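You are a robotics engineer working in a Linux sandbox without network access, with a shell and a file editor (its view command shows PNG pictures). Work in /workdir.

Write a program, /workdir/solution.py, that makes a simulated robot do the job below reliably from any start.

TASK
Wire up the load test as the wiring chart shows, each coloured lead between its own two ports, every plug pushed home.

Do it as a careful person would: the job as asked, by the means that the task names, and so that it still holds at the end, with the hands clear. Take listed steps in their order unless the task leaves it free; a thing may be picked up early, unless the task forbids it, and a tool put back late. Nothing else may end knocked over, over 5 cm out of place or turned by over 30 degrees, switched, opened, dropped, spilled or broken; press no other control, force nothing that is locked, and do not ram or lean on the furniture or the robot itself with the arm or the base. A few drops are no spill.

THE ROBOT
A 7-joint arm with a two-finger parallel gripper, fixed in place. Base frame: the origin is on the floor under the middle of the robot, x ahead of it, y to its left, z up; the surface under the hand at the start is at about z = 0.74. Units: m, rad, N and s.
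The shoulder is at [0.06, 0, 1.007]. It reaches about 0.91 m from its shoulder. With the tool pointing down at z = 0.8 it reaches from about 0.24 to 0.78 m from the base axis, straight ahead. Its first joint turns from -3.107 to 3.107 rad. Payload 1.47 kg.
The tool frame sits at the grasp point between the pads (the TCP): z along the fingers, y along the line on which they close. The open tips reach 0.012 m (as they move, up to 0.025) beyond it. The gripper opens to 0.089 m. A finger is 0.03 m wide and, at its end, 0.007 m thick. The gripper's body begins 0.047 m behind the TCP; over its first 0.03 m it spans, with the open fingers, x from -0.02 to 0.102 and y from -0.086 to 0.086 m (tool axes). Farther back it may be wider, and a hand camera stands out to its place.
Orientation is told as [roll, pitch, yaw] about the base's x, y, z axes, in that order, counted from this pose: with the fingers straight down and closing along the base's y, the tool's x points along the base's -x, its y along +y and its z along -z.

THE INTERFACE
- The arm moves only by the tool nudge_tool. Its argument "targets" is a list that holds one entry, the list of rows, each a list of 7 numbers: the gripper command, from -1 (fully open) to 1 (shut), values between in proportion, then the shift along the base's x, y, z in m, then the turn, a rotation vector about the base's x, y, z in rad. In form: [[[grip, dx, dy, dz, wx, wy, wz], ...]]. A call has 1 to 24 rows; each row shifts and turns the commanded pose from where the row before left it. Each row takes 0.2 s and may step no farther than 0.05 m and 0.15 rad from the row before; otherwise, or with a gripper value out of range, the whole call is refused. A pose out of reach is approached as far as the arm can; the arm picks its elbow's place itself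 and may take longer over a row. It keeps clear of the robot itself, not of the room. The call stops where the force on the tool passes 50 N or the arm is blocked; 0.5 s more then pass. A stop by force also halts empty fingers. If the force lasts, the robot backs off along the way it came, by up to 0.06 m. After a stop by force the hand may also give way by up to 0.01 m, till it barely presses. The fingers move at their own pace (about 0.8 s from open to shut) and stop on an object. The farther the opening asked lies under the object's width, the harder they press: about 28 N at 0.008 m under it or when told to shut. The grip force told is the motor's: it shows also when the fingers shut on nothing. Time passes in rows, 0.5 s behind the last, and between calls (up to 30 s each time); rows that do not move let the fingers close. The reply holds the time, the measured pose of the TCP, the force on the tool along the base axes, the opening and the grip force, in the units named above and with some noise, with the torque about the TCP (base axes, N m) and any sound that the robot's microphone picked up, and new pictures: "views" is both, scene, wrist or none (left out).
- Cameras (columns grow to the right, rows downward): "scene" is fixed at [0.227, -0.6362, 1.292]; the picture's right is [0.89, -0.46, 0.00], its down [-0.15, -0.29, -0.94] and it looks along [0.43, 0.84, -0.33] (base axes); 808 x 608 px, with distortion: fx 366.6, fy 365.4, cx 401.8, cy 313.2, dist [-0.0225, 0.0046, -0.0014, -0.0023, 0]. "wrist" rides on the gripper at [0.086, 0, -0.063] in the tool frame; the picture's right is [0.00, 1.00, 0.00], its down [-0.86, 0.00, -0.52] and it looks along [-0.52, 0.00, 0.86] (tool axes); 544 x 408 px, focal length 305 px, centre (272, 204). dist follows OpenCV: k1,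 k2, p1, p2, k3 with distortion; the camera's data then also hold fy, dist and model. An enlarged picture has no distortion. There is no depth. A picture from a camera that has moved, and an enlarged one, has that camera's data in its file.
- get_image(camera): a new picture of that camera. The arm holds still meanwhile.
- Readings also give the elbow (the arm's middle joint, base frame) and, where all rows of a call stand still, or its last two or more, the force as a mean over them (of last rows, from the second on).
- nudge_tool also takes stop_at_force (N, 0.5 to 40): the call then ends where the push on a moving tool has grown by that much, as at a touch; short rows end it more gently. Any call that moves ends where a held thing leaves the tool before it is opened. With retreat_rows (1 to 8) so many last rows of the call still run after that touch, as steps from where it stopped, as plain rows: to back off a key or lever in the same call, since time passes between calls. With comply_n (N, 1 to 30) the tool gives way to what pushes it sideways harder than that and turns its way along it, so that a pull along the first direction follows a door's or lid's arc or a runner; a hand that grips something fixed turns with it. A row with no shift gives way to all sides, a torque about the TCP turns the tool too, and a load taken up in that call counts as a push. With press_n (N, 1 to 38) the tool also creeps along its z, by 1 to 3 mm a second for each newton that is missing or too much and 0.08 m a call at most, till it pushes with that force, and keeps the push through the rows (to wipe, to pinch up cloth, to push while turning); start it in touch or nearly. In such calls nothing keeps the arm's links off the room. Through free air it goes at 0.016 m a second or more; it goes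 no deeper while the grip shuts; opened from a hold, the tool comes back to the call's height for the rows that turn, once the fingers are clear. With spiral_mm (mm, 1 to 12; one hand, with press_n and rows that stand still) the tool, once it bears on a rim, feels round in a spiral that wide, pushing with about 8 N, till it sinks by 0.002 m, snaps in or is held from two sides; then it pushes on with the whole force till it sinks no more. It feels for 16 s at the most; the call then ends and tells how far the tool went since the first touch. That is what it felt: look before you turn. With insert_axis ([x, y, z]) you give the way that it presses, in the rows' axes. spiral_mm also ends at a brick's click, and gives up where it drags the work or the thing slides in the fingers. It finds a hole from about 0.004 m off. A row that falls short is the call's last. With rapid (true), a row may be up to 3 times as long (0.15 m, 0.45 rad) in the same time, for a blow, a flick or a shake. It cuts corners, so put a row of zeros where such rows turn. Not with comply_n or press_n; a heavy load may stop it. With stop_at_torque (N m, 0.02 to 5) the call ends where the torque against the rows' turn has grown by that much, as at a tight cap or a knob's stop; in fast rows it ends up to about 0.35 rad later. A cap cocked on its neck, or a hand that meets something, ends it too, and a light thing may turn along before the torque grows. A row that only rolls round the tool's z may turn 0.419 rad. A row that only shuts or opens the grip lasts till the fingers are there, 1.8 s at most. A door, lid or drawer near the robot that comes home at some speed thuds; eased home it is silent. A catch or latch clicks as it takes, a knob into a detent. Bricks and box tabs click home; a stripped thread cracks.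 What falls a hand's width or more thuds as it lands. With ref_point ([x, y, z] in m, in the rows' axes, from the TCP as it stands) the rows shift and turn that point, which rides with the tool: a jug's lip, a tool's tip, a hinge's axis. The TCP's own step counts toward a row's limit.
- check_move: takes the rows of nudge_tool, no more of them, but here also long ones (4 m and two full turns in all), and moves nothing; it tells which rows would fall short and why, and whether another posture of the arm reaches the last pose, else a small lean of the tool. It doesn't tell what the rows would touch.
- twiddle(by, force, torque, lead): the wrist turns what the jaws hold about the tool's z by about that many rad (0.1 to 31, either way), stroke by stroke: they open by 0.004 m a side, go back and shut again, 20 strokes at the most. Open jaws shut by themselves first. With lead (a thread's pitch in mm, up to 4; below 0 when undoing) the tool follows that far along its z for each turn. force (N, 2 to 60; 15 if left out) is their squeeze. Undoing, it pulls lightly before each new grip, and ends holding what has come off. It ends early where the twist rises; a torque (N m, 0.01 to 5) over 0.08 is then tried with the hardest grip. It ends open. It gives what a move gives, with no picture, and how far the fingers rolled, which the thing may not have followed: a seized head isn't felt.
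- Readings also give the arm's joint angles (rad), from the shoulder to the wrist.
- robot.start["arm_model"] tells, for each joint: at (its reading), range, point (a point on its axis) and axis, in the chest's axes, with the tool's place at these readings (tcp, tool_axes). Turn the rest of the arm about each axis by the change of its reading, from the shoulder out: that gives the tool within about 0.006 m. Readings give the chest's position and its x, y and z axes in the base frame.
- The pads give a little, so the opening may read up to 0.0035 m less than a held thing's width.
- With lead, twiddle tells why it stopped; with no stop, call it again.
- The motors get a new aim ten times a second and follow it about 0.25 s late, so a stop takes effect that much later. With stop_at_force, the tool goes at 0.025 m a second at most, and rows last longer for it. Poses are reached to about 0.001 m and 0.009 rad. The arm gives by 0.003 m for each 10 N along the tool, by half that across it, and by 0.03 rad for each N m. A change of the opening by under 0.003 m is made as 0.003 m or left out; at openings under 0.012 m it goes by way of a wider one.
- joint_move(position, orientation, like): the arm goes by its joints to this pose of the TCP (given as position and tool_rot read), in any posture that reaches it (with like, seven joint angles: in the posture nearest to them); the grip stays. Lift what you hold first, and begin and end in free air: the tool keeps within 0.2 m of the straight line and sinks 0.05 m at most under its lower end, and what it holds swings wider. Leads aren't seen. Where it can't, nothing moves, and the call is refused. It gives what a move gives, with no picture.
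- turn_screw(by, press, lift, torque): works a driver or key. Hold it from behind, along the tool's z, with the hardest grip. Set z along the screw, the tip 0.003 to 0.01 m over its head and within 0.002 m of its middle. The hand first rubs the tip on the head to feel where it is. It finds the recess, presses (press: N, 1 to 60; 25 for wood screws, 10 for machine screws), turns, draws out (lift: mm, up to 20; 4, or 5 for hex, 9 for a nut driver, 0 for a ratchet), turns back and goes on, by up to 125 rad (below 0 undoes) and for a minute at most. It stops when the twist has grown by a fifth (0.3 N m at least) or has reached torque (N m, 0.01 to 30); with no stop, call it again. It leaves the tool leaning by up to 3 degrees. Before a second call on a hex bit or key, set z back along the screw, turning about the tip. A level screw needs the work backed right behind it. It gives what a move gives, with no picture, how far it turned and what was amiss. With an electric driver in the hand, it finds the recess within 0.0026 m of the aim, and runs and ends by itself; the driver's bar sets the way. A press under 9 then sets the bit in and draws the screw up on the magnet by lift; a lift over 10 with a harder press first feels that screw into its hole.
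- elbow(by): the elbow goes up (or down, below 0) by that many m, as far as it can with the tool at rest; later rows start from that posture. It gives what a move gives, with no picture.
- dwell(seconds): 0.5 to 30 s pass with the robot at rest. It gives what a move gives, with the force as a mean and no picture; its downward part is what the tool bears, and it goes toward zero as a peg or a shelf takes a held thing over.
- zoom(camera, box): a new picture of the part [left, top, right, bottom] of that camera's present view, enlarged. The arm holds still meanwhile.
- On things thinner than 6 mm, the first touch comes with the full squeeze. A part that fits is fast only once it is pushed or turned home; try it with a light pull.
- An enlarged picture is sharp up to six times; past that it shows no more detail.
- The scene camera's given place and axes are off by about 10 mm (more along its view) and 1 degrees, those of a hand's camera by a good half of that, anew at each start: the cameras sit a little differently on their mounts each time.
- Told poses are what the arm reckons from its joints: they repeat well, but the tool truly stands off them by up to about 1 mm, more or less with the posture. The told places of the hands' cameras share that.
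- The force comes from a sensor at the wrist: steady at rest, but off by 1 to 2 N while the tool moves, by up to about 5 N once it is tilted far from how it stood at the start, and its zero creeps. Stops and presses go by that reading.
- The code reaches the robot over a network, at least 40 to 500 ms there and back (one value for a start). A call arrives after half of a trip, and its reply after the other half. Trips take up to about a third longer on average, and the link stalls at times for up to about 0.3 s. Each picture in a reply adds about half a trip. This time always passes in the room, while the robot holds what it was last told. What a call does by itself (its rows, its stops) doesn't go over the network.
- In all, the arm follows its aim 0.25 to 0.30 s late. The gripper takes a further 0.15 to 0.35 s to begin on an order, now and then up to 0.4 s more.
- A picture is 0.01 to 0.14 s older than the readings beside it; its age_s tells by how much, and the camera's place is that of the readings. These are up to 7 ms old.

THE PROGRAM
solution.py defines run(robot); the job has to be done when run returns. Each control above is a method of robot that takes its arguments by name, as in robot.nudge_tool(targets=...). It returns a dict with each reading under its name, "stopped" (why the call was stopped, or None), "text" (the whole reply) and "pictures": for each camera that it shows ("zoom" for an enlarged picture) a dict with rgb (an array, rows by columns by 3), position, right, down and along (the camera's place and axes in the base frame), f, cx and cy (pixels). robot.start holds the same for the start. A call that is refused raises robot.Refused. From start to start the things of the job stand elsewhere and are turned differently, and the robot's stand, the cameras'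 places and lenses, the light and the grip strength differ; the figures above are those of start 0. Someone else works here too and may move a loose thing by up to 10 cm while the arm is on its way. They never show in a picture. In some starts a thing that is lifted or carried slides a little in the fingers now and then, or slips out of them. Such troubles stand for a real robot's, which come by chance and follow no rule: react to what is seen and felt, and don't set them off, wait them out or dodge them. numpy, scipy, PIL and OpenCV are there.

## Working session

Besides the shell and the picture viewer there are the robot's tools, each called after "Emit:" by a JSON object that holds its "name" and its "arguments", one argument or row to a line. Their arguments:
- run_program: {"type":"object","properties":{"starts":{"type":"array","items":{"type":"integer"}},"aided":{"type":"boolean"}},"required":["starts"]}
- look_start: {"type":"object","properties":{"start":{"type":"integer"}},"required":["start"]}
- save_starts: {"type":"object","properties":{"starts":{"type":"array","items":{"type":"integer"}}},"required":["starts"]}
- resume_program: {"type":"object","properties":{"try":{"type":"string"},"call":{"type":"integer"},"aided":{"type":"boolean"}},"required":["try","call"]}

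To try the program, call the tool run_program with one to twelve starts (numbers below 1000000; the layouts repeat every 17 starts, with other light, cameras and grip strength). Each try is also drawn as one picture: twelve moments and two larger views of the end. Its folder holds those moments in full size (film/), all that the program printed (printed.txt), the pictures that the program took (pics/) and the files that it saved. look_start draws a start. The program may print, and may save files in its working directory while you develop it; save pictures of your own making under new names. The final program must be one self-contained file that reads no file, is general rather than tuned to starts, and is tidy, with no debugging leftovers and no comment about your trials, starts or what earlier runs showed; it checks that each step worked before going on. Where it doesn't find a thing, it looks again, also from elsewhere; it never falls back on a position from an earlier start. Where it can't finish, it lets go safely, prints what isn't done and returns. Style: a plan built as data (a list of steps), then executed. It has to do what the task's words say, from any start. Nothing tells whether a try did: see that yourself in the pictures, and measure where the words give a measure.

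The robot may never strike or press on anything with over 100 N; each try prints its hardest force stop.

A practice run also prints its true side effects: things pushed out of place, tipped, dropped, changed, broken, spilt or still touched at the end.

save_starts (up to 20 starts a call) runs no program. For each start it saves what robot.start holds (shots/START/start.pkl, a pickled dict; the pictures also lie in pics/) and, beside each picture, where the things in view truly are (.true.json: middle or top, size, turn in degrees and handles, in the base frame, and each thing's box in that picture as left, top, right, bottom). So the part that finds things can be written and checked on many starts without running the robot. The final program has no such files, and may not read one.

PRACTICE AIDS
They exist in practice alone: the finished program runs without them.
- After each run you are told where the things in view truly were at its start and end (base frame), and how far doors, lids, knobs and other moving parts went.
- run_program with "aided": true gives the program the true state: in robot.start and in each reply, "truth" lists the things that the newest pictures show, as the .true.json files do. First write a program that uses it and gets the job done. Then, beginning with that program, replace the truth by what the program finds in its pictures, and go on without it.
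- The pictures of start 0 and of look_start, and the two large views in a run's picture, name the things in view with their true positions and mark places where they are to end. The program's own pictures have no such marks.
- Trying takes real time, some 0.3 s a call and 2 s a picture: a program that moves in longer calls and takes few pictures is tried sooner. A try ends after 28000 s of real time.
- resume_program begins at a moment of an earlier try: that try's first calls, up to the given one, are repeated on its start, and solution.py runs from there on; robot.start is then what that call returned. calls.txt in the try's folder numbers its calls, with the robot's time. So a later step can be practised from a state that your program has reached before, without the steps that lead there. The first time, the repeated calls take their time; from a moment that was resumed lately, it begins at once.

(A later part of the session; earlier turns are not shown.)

Emit:
{"name": "run_program", "arguments": {
  "starts": [83,84,85,86,87,88,89,90,91,92,93,97],
  "aided": false
}}

```text
start 83: the program ran to its end; ended at 2459 s after 1216 calls; force stops 0; side effects: none; picture: runs/029_start83/film.png
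truly, at the start (base frame, m): red lead middle [0.185, 0.326, 0.742]; red plug middle [0.229, 0.461, 0.746], turned -32.0 degrees; red plug middle [0.287, 0.425, 0.746], turned -32.0 degrees; yellow lead middle [0.12, 0.394, 0.742]; yellow plug middle [0.124, 0.536, 0.746], turned -15.0 degrees; yellow plug middle [0.19, 0.518, 0.746], turned -15.0 degrees; black lead middle [0.385, 0.18, 0.742]; black plug middle [0.446, 0.309, 0.746], turned -39.0 degrees; black plug middle [0.499, 0.267, 0.746], turned -39.0 degrees; green lead middle [0.292, 0.369, 0.742]; green plug middle [0.345, 0.507, 0.746], turned -63.0 degrees; green plug middle [0.377, 0.446, 0.746], turned -63.0 degrees; orange lead middle [0.581, -0.032, 0.742]; orange plug middle [0.633, 0.1, 0.746], turned -35.0 degrees; orange plug middle [0.688, 0.061, 0.746], turned -35.0 degrees; blue lead middle [0.455, 0.117, 0.742]
truly, at the end (base frame, m): red lead middle [0.211, 0.53, 0.761]; red plug middle [0.337, 0.57, 0.786], turned -45.0 degrees; red plug middle [0.235, 0.673, 0.786], turned -45.0 degrees; yellow lead middle [0.285, 0.457, 0.761]; yellow plug middle [0.27, 0.638, 0.786], turned -45.0 degrees; yellow plug middle [0.462, 0.447, 0.786], turned -45.0 degrees; black lead middle [0.357, 0.437, 0.775]; black plug middle [0.369, 0.538, 0.786], turned -45.0 degrees; black plug middle [0.492, 0.417, 0.786], turned -45.0 degrees; green lead middle [0.393, 0.367, 0.777]; green plug middle [0.401, 0.507, 0.786], turned -45.0 degrees; green plug middle [0.521, 0.387, 0.786], turned -45.0 degrees; orange lead middle [0.534, 0.213, 0.771]; orange plug middle [0.551, 0.357, 0.786], turned 136.0 degrees; orange plug middle [0.67, 0.239, 0.786], turned -45.0 degrees; blue lead middle [0.539, 0.191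, 0.764]

start 84: the program ran to its end; ended at 1462 s after 889 calls; force stops 0; side effects: none; picture: runs/029_start84/film.png
truly, at the start (base frame, m): red lead middle [0.343, 0.3, 0.742]; red plug middle [0.484, 0.313, 0.746], turned -99.0 degrees; red plug middle [0.474, 0.246, 0.746], turned -99.0 degrees; yellow lead middle [0.324, 0.427, 0.742]; yellow plug middle [0.464, 0.451, 0.746], turned -94.0 degrees; yellow plug middle [0.46, 0.383, 0.746], turned -94.0 degrees; black lead middle [0.395, 0.032, 0.742]; black plug middle [0.537, 0.032, 0.746], turned -104.0 degrees; black plug middle [0.521, -0.034, 0.746], turned -104.0 degrees; green lead middle [0.348, 0.124, 0.742]; green plug middle [0.489, 0.146, 0.746], turned -95.0 degrees; green plug middle [0.483, 0.078, 0.746], turned -95.0 degrees; orange lead middle [0.325, -0.234, 0.742]; orange plug middle [0.453, -0.171, 0.746], turned -78.0 degrees; orange plug middle [0.468, -0.238, 0.746], turned -78.0 degrees; blue lead middle [0.399, -0.152, 0.743]
truly, at the end (base frame, m): red lead middle [0.463, 0.318, 0.759]; red plug middle [0.593, 0.41, 0.786], turned -90.0 degrees; red plug middle [0.593, 0.265, 0.786], turned -90.0 degrees; yellow lead middle [0.474, 0.221, 0.765]; yellow plug middle [0.592, 0.36, 0.786], turned -90.0 degrees; yellow plug middle [0.592, 0.089, 0.786], turned -90.0 degrees; black lead middle [0.461, 0.136, 0.761]; black plug middle [0.592, 0.22, 0.786], turned -90.0 degrees; black plug middle [0.592, 0.047, 0.786], turned -90.0 degrees; green lead middle [0.461, 0.094, 0.76]; green plug middle [0.592, 0.175, 0.786], turned -90.0 degrees; green plug middle [0.592, 0.005, 0.786], turned -90.0 degrees; orange lead middle [0.462, -0.137, 0.761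]; orange plug middle [0.592, -0.037, 0.786], turned -90.0 degrees; orange plug middle [0.592, -0.205, 0.786], turned -90.0 degrees; blue lead middle [0.462, -0.16, 0.762]

start 85: the program ran to its end; ended at 1405 s after 889 calls; force stops 0; side effects: none; picture: runs/029_start85/film.png
truly, at the start (base frame, m): red lead middle [0.355, 0.283, 0.742]; red plug middle [0.398, 0.419, 0.746], turned -31.0 degrees; red plug middle [0.456, 0.383, 0.746], turned -31.0 degrees; yellow lead middle [0.223, 0.435, 0.742]; yellow plug middle [0.313, 0.545, 0.746], turned -53.0 degrees; yellow plug middle [0.354, 0.491, 0.746], turned -53.0 degrees; black lead middle [0.501, 0.144, 0.742]; black plug middle [0.59, 0.255, 0.746], turned -52.0 degrees; black plug middle [0.631, 0.201, 0.746], turned -52.0 degrees; green lead middle [0.404, 0.202, 0.742]; green plug middle [0.488, 0.317, 0.746], turned -50.0 degrees; green plug middle [0.532, 0.264, 0.746], turned -50.0 degrees; orange lead middle [0.688, -0.087, 0.742]; orange plug middle [0.739, 0.047, 0.746], turned -35.0 degrees; orange plug middle [0.795, 0.008, 0.746], turned -35.0 degrees; blue lead middle [0.584, 0.017, 0.742]
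truly, at the end (base frame, m): red lead middle [0.334, 0.416, 0.76]; red plug middle [0.443, 0.465, 0.786], turned -45.0 degrees; red plug middle [0.341, 0.567, 0.786], turned -45.0 degrees; yellow lead middle [0.391, 0.366, 0.771]; yellow plug middle [0.568, 0.341, 0.786], turned -45.0 degrees; yellow plug middle [0.376, 0.532, 0.786], turned -45.0 degrees; black lead middle [0.446, 0.275, 0.765]; black plug middle [0.475, 0.433, 0.786], turned -45.0 degrees; black plug middle [0.597, 0.31, 0.786], turned -45.0 degrees; green lead middle [0.467, 0.266, 0.754]; green plug middle [0.506, 0.401, 0.786], turned -45.0 degrees; green plug middle [0.626, 0.28, 0.786], turned -45.0 degrees; orange lead middle [0.639, 0.087, 0.761]; orange plug middle [0.657, 0.252, 0.786], turned -45.0 degrees; orange plug middle [0.776, 0.133, 0.786], turned -45.0 degrees; blue lead middle [0.651, 0.073, 0.762]

start 86: the program ran to its end; ended at 1489 s after 872 calls; force stops 0; side effects: none; picture: runs/029_start86/film.png
truly, at the start (base frame, m): red lead middle [0.093, 0.484, 0.742]; red plug middle [0.201, 0.577, 0.746], turned -63.0 degrees; red plug middle [0.231, 0.517, 0.746], turned -63.0 degrees; yellow lead middle [0.013, 0.552, 0.742]; yellow plug middle [0.117, 0.649, 0.746], turned -61.0 degrees; yellow plug middle [0.15, 0.59, 0.746], turned -61.0 degrees; black lead middle [0.332, 0.289, 0.742]; black plug middle [0.452, 0.365, 0.746], turned -71.0 degrees; black plug middle [0.474, 0.301, 0.746], turned -71.0 degrees; green lead middle [0.261, 0.406, 0.742]; green plug middle [0.379, 0.485, 0.746], turned -70.0 degrees; green plug middle [0.403, 0.421, 0.746], turned -70.0 degrees; orange lead middle [0.512, 0.005, 0.743]; orange plug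 middle [0.538, 0.144, 0.746], turned -27.0 degrees; orange plug middle [0.601, 0.118, 0.746], turned -24.0 degrees; blue lead middle [0.5, 0.122, 0.742]
truly, at the end (base frame, m): red lead middle [0.172, 0.552, 0.759]; red plug middle [0.199, 0.708, 0.786], turned -45.0 degrees; red plug middle [0.301, 0.606, 0.786], turned -45.0 degrees; yellow lead middle [0.248, 0.491, 0.765]; yellow plug middle [0.234, 0.673, 0.786], turned -45.0 degrees; yellow plug middle [0.426, 0.482, 0.786], turned -45.0 degrees; black lead middle [0.301, 0.422, 0.762]; black plug middle [0.334, 0.575, 0.786], turned -45.0 degrees; black plug middle [0.456, 0.452, 0.786], turned -45.0 degrees; green lead middle [0.328, 0.395, 0.76]; green plug middle [0.365, 0.542, 0.786], turned -45.0 degrees; green plug middle [0.486, 0.423, 0.786], turned -45.0 degrees; orange lead middle [0.479, 0.242, 0.762]; orange plug middle [0.515, 0.393, 0.786], turned -45.0 degrees; orange plug middle [0.634, 0.274, 0.786], turned -45.0 degrees; blue lead middle [0.512, 0.212, 0.761]

start 87: the program ran to its end; ended at 1320 s after 812 calls; force stops 0; side effects: none; picture: runs/029_start87/film.png
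truly, at the start (base frame, m): red lead middle [0.206, 0.496, 0.742]; red plug middle [0.29, 0.61, 0.746], turned -51.0 degrees; red plug middle [0.334, 0.557, 0.746], turned -51.0 degrees; yellow lead middle [0.012, 0.579, 0.742]; yellow plug middle [0.131, 0.658, 0.746], turned -70.0 degrees; yellow plug middle [0.154, 0.594, 0.746], turned -70.0 degrees; black lead middle [0.314, 0.351, 0.743]; black plug middle [0.445, 0.411, 0.746], turned -77.0 degrees; black plug middle [0.455, 0.343, 0.746], turned -81.0 degrees; green lead middle [0.245, 0.386, 0.743]; green plug middle [0.345, 0.492, 0.746], turned -58.0 degrees; green plug middle [0.373, 0.437, 0.747], turned -49.0 degrees; orange lead middle [0.46, 0.076, 0.741]; orange plug middle [0.509, 0.209, 0.746], turned -37.0 degrees; orange plug middle [0.566, 0.17, 0.746], turned -34.0 degrees; blue lead middle [0.492, 0.191, 0.742]
truly, at the end (base frame, m): red lead middle [0.223, 0.596, 0.761]; red plug middle [0.337, 0.642, 0.786], turned -45.0 degrees; red plug middle [0.235, 0.744, 0.786], turned -45.0 degrees; yellow lead middle [0.283, 0.542, 0.772]; yellow plug middle [0.462, 0.517, 0.786], turned -45.0 degrees; yellow plug middle [0.27, 0.709, 0.786], turned -45.0 degrees; black lead middle [0.351, 0.467, 0.765]; black plug middle [0.492, 0.488, 0.786], turned -45.0 degrees; black plug middle [0.369, 0.61, 0.786], turned -45.0 degrees; green lead middle [0.362, 0.433, 0.761]; green plug middle [0.401, 0.578, 0.786], turned -45.0 degrees; green plug middle [0.521, 0.458, 0.786], turned -45.0 degrees; orange lead middle [0.514, 0.277, 0.763]; orange plug middle [0.551, 0.427, 0.786], turned -45.0 degrees; orange plug middle [0.669, 0.308, 0.786], turned -45.0 degrees; blue lead middle [0.547, 0.247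, 0.762]

start 88: the program ran to its end; ended at 1331 s after 810 calls; force stops 0; side effects: none; picture: runs/029_start88/film.png
truly, at the start (base frame, m): red lead middle [0.211, 0.442, 0.742]; red plug middle [0.274, 0.562, 0.746], turned -35.0 degrees; red plug middle [0.335, 0.525, 0.746], turned -46.0 degrees; yellow lead middle [0.137, 0.499, 0.742]; yellow plug middle [0.163, 0.639, 0.746], turned -21.0 degrees; yellow plug middle [0.224, 0.611, 0.746], turned -25.0 degrees; black lead middle [0.28, 0.282, 0.743]; black plug middle [0.38, 0.382, 0.746], turned -57.0 degrees; black plug middle [0.417, 0.324, 0.746], turned -60.0 degrees; green lead middle [0.263, 0.362, 0.743]; green plug middle [0.337, 0.485, 0.746], turned -44.0 degrees; green plug middle [0.384, 0.436, 0.746], turned -45.0 degrees; orange lead middle [0.596, -0.02, 0.742]; orange plug middle [0.604, 0.122, 0.746], turned -17.0 degrees; orange plug middle [0.669, 0.102, 0.746], turned -17.0 degrees; blue lead middle [0.401, 0.118, 0.742]
truly, at the end (base frame, m): red lead middle [0.168, 0.553, 0.761]; red plug middle [0.199, 0.709, 0.786], turned -45.0 degrees; red plug middle [0.301, 0.606, 0.786], turned -45.0 degrees; yellow lead middle [0.244, 0.496, 0.765]; yellow plug middle [0.235, 0.673, 0.786], turned -45.0 degrees; yellow plug middle [0.426, 0.481, 0.786], turned -45.0 degrees; black lead middle [0.309, 0.414, 0.76]; black plug middle [0.333, 0.574, 0.786], turned -45.0 degrees; black plug middle [0.455, 0.452, 0.786], turned -45.0 degrees; green lead middle [0.324, 0.4, 0.762]; green plug middle [0.366, 0.543, 0.786], turned -45.0 degrees; green plug middle [0.486, 0.423, 0.786], turned -45.0 degrees; orange lead middle [0.498, 0.248, 0.77]; orange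 plug middle [0.515, 0.392, 0.786], turned 134.0 degrees; orange plug middle [0.635, 0.274, 0.786], turned -45.0 degrees; blue lead middle [0.503, 0.228, 0.764]

start 89: the program ran to its end; ended at 1657 s after 917 calls; force stops 0; side effects: none; picture: runs/029_start89/film.png
truly, at the start (base frame, m): red lead middle [0.193, 0.445, 0.744]; red plug middle [0.22, 0.584, 0.746], turned -25.0 degrees; red plug middle [0.281, 0.557, 0.746], turned -23.0 degrees; yellow lead middle [-0.018, 0.563, 0.742]; yellow plug middle [0.115, 0.613, 0.746], turned -83.0 degrees; yellow plug middle [0.123, 0.546, 0.746], turned -83.0 degrees; black lead middle [0.351, 0.245, 0.742]; black plug middle [0.421, 0.369, 0.746], turned -43.0 degrees; black plug middle [0.471, 0.323, 0.746], turned -43.0 degrees; green lead middle [0.2, 0.435, 0.744]; green plug middle [0.318, 0.508, 0.747], turned -67.0 degrees; green plug middle [0.343, 0.452, 0.746], turned -71.0 degrees; orange lead middle [0.44, 0.07, 0.743]; orange plug middle [0.558, 0.15, 0.747], turned -65.0 degrees; orange plug middle [0.582, 0.086, 0.746], turned -70.0 degrees; blue lead middle [0.486, 0.147, 0.743]
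truly, at the end (base frame, m): red lead middle [0.171, 0.552, 0.76]; red plug middle [0.199, 0.708, 0.786], turned -45.0 degrees; red plug middle [0.302, 0.606, 0.786], turned -45.0 degrees; yellow lead middle [0.236, 0.515, 0.768]; yellow plug middle [0.234, 0.673, 0.786], turned -45.0 degrees; yellow plug middle [0.427, 0.482, 0.786], turned -46.0 degrees; black lead middle [0.307, 0.417, 0.761]; black plug middle [0.334, 0.574, 0.786], turned -45.0 degrees; black plug middle [0.456, 0.452, 0.786], turned -45.0 degrees; green lead middle [0.321, 0.404, 0.761]; green plug middle [0.366, 0.543, 0.786], turned -45.0 degrees; green plug middle [0.485, 0.422, 0.786], turned -45.0 degrees; orange lead middle [0.49, 0.26, 0.763]; orange plug middle [0.516, 0.393, 0.786], turned -45.0 degrees; orange plug middle [0.635, 0.274, 0.786], turned -45.0 degrees; blue lead middle [0.515, 0.213, 0.756]

start 90: the program ran to its end; ended at 1304 s after 837 calls; force stops 0; side effects: none; picture: runs/029_start90/film.png
truly, at the start (base frame, m): red lead middle [0.382, 0.285, 0.743]; red plug middle [0.534, 0.332, 0.746], turned -81.0 degrees; red plug middle [0.504, 0.263, 0.746], turned -86.0 degrees; yellow lead middle [0.307, 0.412, 0.742]; yellow plug middle [0.45, 0.409, 0.746], turned -105.0 degrees; yellow plug middle [0.432, 0.343, 0.746], turned -105.0 degrees; black lead middle [0.405, 0.011, 0.744]; black plug middle [0.542, 0.015, 0.747], turned 98.0 degrees; black plug middle [0.525, -0.048, 0.746], turned 62.0 degrees; green lead middle [0.367, 0.197, 0.742]; green plug middle [0.51, 0.188, 0.746], turned -105.0 degrees; green plug middle [0.489, 0.124, 0.746], turned -108.0 degrees; orange lead middle [0.369, -0.319, 0.742]; orange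 plug middle [0.509, -0.292, 0.746], turned -93.0 degrees; orange plug middle [0.505, -0.36, 0.746], turned -93.0 degrees; blue lead middle [0.411, -0.106, 0.742]
truly, at the end (base frame, m): red lead middle [0.462, 0.32, 0.759]; red plug middle [0.592, 0.265, 0.786], turned -90.0 degrees; yellow lead middle [0.473, 0.222, 0.764]; yellow plug middle [0.592, 0.089, 0.786], turned -90.0 degrees; black lead middle [0.475, 0.12, 0.769]; black plug middle [0.591, 0.22, 0.786], turned 90.0 degrees; black plug middle [0.592, 0.047, 0.786], turned 90.0 degrees; green lead middle [0.466, 0.111, 0.763]; green plug middle [0.592, 0.175, 0.786], turned -90.0 degrees; green plug middle [0.592, 0.005, 0.786], turned -90.0 degrees; orange lead middle [0.475, -0.119, 0.774]; orange plug middle [0.592, -0.037, 0.786], turned 91.0 degrees; orange plug middle [0.592, -0.205, 0.786], turned -90.0 degrees; blue lead middle [0.467, -0.181, 0.757]; blue plug middle [0.592, -0.079, 0.786], turned -90.0 degrees; blue plug middle [0.592, -0.255, 0.786], turned -90.0 degrees

start 91: the program ran to its end; ended at 1466 s after 906 calls; force stops 0; side effects: none; picture: runs/029_start91/film.png
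truly, at the start (base frame, m): red lead middle [0.393, 0.358, 0.742]; red plug middle [0.52, 0.421, 0.746], turned -77.0 degrees; red plug middle [0.535, 0.355, 0.746], turned -78.0 degrees; yellow lead middle [0.346, 0.588, 0.742]; yellow plug middle [0.483, 0.551, 0.746], turned -119.0 degrees; yellow plug middle [0.451, 0.491, 0.746], turned -119.0 degrees; black lead middle [0.405, 0.05, 0.744]; black plug middle [0.542, 0.085, 0.746], turned -93.0 degrees; black plug middle [0.539, 0.017, 0.746], turned -93.0 degrees; green lead middle [0.377, 0.15, 0.742]; green plug middle [0.501, 0.22, 0.746], turned -74.0 degrees; green plug middle [0.519, 0.155, 0.746], turned -74.0 degrees; orange lead middle [0.42, -0.266, 0.742]; orange plug middle [0.551, -0.21, 0.746], turned -80.0 degrees; orange plug middle [0.562, -0.277, 0.746], turned -80.0 degrees; blue lead middle [0.302, -0.008, 0.742]
truly, at the end (base frame, m): red lead middle [0.463, 0.417, 0.759]; red plug middle [0.593, 0.51, 0.786], turned -90.0 degrees; red plug middle [0.592, 0.365, 0.786], turned -90.0 degrees; yellow lead middle [0.473, 0.325, 0.764]; yellow plug middle [0.593, 0.46, 0.786], turned -90.0 degrees; yellow plug middle [0.591, 0.189, 0.786], turned -90.0 degrees; black lead middle [0.468, 0.206, 0.764]; black plug middle [0.593, 0.32, 0.786], turned -90.0 degrees; black plug middle [0.592, 0.147, 0.786], turned -90.0 degrees; green lead middle [0.462, 0.198, 0.759]; green plug middle [0.592, 0.275, 0.786], turned -90.0 degrees; green plug middle [0.592, 0.105, 0.786], turned -90.0 degrees; orange lead middle [0.476, -0.023, 0.768]; orange plug middle [0.592, 0.063, 0.786], turned 92.0 degrees; blue lead middle [0.471, -0.047, 0.758]; blue plug middle [0.592, 0.021, 0.786], turned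 -90.0 degrees

start 92: the program ran to its end; ended at 1417 s after 881 calls; force stops 0; side effects: none; picture: runs/029_start92/film.png
truly, at the start (base frame, m): red lead middle [0.051, 0.566, 0.743]; red plug middle [0.146, 0.672, 0.746], turned -57.0 degrees; red plug middle [0.184, 0.615, 0.746], turned -57.0 degrees; yellow lead middle [-0.082, 0.56, 0.742]; yellow plug middle [0.029, 0.647, 0.746], turned -65.0 degrees; yellow plug middle [0.061, 0.58, 0.746], turned -69.0 degrees; black lead middle [0.32, 0.305, 0.742]; black plug middle [0.357, 0.443, 0.746], turned -29.0 degrees; black plug middle [0.417, 0.409, 0.746], turned -29.0 degrees; green lead middle [0.166, 0.458, 0.742]; green plug middle [0.274, 0.551, 0.746], turned -63.0 degrees; green plug middle [0.305, 0.491, 0.746], turned -63.0 degrees; orange lead middle [0.39, 0.107, 0.742]; orange plug middle [0.485, 0.206, 0.747], turned -52.0 degrees; orange plug middle [0.528, 0.153, 0.746], turned -53.0 degrees; blue lead middle [0.417, 0.167, 0.744]
truly, at the end (base frame, m): red lead middle [0.087, 0.633, 0.762]; red plug middle [0.129, 0.78, 0.786], turned -45.0 degrees; red plug middle [0.231, 0.677, 0.786], turned -45.0 degrees; yellow lead middle [0.174, 0.566, 0.763]; yellow plug middle [0.163, 0.743, 0.786], turned -45.0 degrees; yellow plug middle [0.356, 0.552, 0.786], turned -45.0 degrees; black lead middle [0.23, 0.492, 0.762]; black plug middle [0.263, 0.645, 0.786], turned -45.0 degrees; black plug middle [0.385, 0.522, 0.786], turned -45.0 degrees; green lead middle [0.255, 0.47, 0.76]; green plug middle [0.295, 0.613, 0.786], turned -45.0 degrees; green plug middle [0.415, 0.493, 0.786], turned -45.0 degrees; orange lead middle [0.421, 0.325, 0.765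]; orange plug middle [0.445, 0.463, 0.786], turned -45.0 degrees; orange plug middle [0.564, 0.345, 0.786], turned -45.0 degrees; blue lead middle [0.431, 0.307, 0.756]

start 93: the program ran to its end; ended at 1803 s after 931 calls; force stops 0; side effects: none; picture: runs/029_start93/film.png
truly, at the start (base frame, m): red lead middle [0.372, 0.341, 0.742]; red plug middle [0.507, 0.384, 0.746], turned -86.0 degrees; red plug middle [0.512, 0.316, 0.746], turned -86.0 degrees; yellow lead middle [0.374, 0.525, 0.742]; yellow plug middle [0.516, 0.532, 0.746], turned -101.0 degrees; yellow plug middle [0.503, 0.465, 0.746], turned -101.0 degrees; black lead middle [0.391, 0.065, 0.743]; black plug middle [0.528, 0.109, 0.746], turned -86.0 degrees; black plug middle [0.529, 0.041, 0.746], turned -88.0 degrees; green lead middle [0.347, 0.217, 0.742]; green plug middle [0.484, 0.256, 0.746], turned -88.0 degrees; green plug middle [0.486, 0.188, 0.746], turned -88.0 degrees; orange lead middle [0.328, -0.128, 0.742]; orange plug middle [0.47, -0.143, 0.746], turned -110.0 degrees; orange plug middle [0.447, -0.207, 0.746], turned -110.0 degrees; blue lead middle [0.308, 0.001, 0.743]
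truly, at the end (base frame, m): red lead middle [0.479, 0.413, 0.761]; red plug middle [0.592, 0.365, 0.786], turned -90.0 degrees; red plug middle [0.593, 0.51, 0.786], turned -90.0 degrees; yellow lead middle [0.482, 0.332, 0.773]; yellow plug middle [0.592, 0.189, 0.786], turned -90.0 degrees; yellow plug middle [0.591, 0.46, 0.786], turned -90.0 degrees; black lead middle [0.502, 0.191, 0.769]; black plug middle [0.593, 0.32, 0.786], turned -90.0 degrees; black plug middle [0.592, 0.147, 0.786], turned -90.0 degrees; green lead middle [0.472, 0.206, 0.761]; green plug middle [0.593, 0.275, 0.786], turned -90.0 degrees; green plug middle [0.592, 0.105, 0.786], turned -90.0 degrees; orange lead middle [0.461, -0.03, 0.761]; orange plug middle [0.592, 0.063, 0.786], turned -90.0 degrees; blue lead middle [0.505, 0.0, 0.766]; blue plug middle [0.591, 0.021, 0.786], turned -91.0 degrees

start 97: the program ran to its end; ended at 3578 s after 2184 calls; force stops 0; side effects: none; picture: runs/029_start97/film.png
truly, at the start (base frame, m): red lead middle [0.058, 0.398, 0.741]; red plug middle [0.15, 0.508, 0.747], turned -55.0 degrees; red plug middle [0.19, 0.449, 0.746], turned -50.0 degrees; yellow lead middle [-0.02, 0.548, 0.742]; yellow plug middle [0.022, 0.684, 0.746], turned -31.0 degrees; yellow plug middle [0.08, 0.649, 0.746], turned -31.0 degrees; black lead middle [0.289, 0.356, 0.742]; black plug middle [0.352, 0.484, 0.746], turned -40.0 degrees; black plug middle [0.404, 0.44, 0.746], turned -40.0 degrees; green lead middle [0.138, 0.464, 0.742]; green plug middle [0.224, 0.578, 0.746], turned -52.0 degrees; green plug middle [0.267, 0.525, 0.746], turned -52.0 degrees; orange lead middle [0.501, 0.12, 0.742]; orange plug middle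 [0.524, 0.26, 0.746], turned -23.0 degrees; orange plug middle [0.587, 0.233, 0.746], turned -23.0 degrees; blue lead middle [0.303, 0.243, 0.742]
truly, at the end (base frame, m): red lead middle [0.11, 0.622, 0.77]; red plug middle [0.231, 0.677, 0.786], turned -45.0 degrees; red plug middle [0.128, 0.78, 0.786], turned 135.0 degrees; yellow lead middle [0.181, 0.576, 0.77]; yellow plug middle [0.164, 0.744, 0.786], turned -45.0 degrees; black lead middle [0.262, 0.485, 0.77]; black plug middle [0.385, 0.523, 0.786], turned -45.0 degrees; black plug middle [0.263, 0.645, 0.786], turned -44.0 degrees; green lead middle [0.258, 0.468, 0.761]; green plug middle [0.295, 0.613, 0.786], turned -45.0 degrees; green plug middle [0.415, 0.493, 0.786], turned -45.0 degrees; orange lead middle [0.437, 0.302, 0.771]; orange plug middle [0.563, 0.345, 0.786], turned -45.0 degrees; orange plug middle [0.445, 0.464, 0.786], turned -45.0 degrees; blue lead middle [0.437, 0.286, 0.764]; blue plug middle [0.474, 0.433, 0.786], turned -45.0 degrees
```

```bash
cd /workdir; cmp solution.py v/final_029.py && echo unchanged; for d in runs/029_*; do echo "== $d: $(cat $d/printed.txt | head -c 600)"; done; ls runs/029_start97 runs/029_start97/film; ls runs/029_start97/pics | tail -5; tail -5 runs/029_start97/calls.txt; head -c 1500 runs/029_start97/out.txt
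```

```text
unchanged
== runs/029_start83: 
== runs/029_start84: 
== runs/029_start85: 
== runs/029_start86: 
== runs/029_start87: 
== runs/029_start88: 
== runs/029_start89: 
== runs/029_start90: 
== runs/029_start91: 
== runs/029_start92: 
== runs/029_start93: 
== runs/029_start97: 
runs/029_start97:
calls.txt
film
film.png
pics
printed.txt
solution.py

runs/029_start97/film:
00_0s.png
01_92s.png
02_157s.png
03_325s.png
04_640s.png
05_875s.png
06_1210s.png
07_1487s.png
08_2028s.png
09_2765s.png
10_3065s.png
11_3578s.png
991_wrist.png
995_wrist.json
995_wrist.png
998_wrist.json
998_wrist.png
2180 3573.2 s nudge_tool
2181 3574.2 s dwell
2182 3574.3 s zoom
2183 3575.3 s nudge_tool
2184 3577.7 s joint_movehead: cannot open 'runs/029_start97/out.txt' for reading: No such file or directory
```

View /workdir/runs/029_start97/film.png

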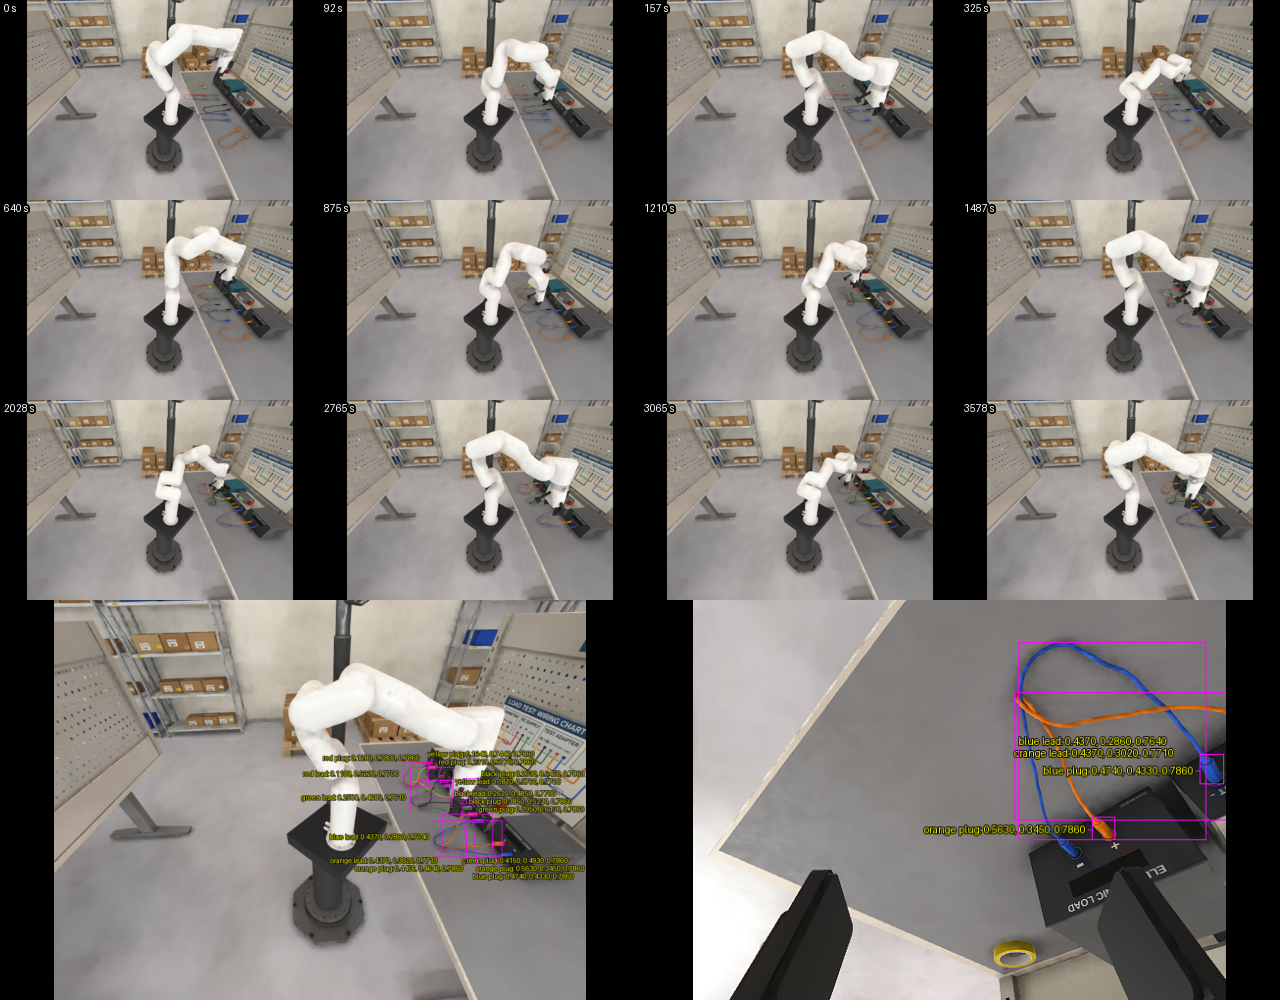

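```bash
cd /workdir && ls runs/029_start97/pics | grep zoom | sort -n | tail -4; cat runs/029_start97/pics/$(ls runs/029_start97/pics | grep zoom.json | sort -n | tail -1) | head -c 900; echo
cat > dev/t50.py <<'EOF'
import glob, os, sys, cv2, numpy as np
runs = sys.argv[2:]
rows = []
for r in runs:
    files = sorted(glob.glob(f"runs/{r}/pics/*_zoom.png"), key=lambda f: int(os.path.basename(f).split("_")[0]))[-12:]
    tiles = []
    for f in files:
        im = cv2.imread(f)
        h, w = im.shape[:2]
        s = int(min(h, w) * 0.40)
        t = cv2.resize(im[h//2 - s:h//2 + s, w//2 - s:w//2 + s], (250, 250), interpolation=cv2.INTER_AREA)
        t = (255 * (t / 255.) ** 0.75).astype(np.uint8)
        cv2.putText(t, r[9:] + ":" + os.path.basename(f).split("_")[0], (3, 14), 0, 0.5, (0, 255, 255), 1)
        tiles.append(t)
    rows += [np.hstack(tiles[:6]), np.hstack(tiles[6:])]
cv2.imwrite(sys.argv[1], np.vstack(rows))
EOF
python dev/t50.py v/e1.png 029_start83 029_start84 029_start85
python dev/t50.py v/e2.png 029_start86 029_start87 029_start88
python dev/t50.py v/e3.png 029_start89 029_start90 029_start91
python dev/t50.py v/e4.png 029_start92 029_start93 029_start97
```

```text
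2255_zoom.json
2255_zoom.png
2258_zoom.json
2258_zoom.png
{"position": [0.5451, 0.2601, 1.0373], "right": [-0.3135, 0.9496, -0.0005], "down": [0.8589, 0.2838, 0.4262], "along": [0.4049, 0.1332, -0.9046], "f": 761.2, "cx": 197.1, "cy": 432.3, "age_s": 0.04}
```

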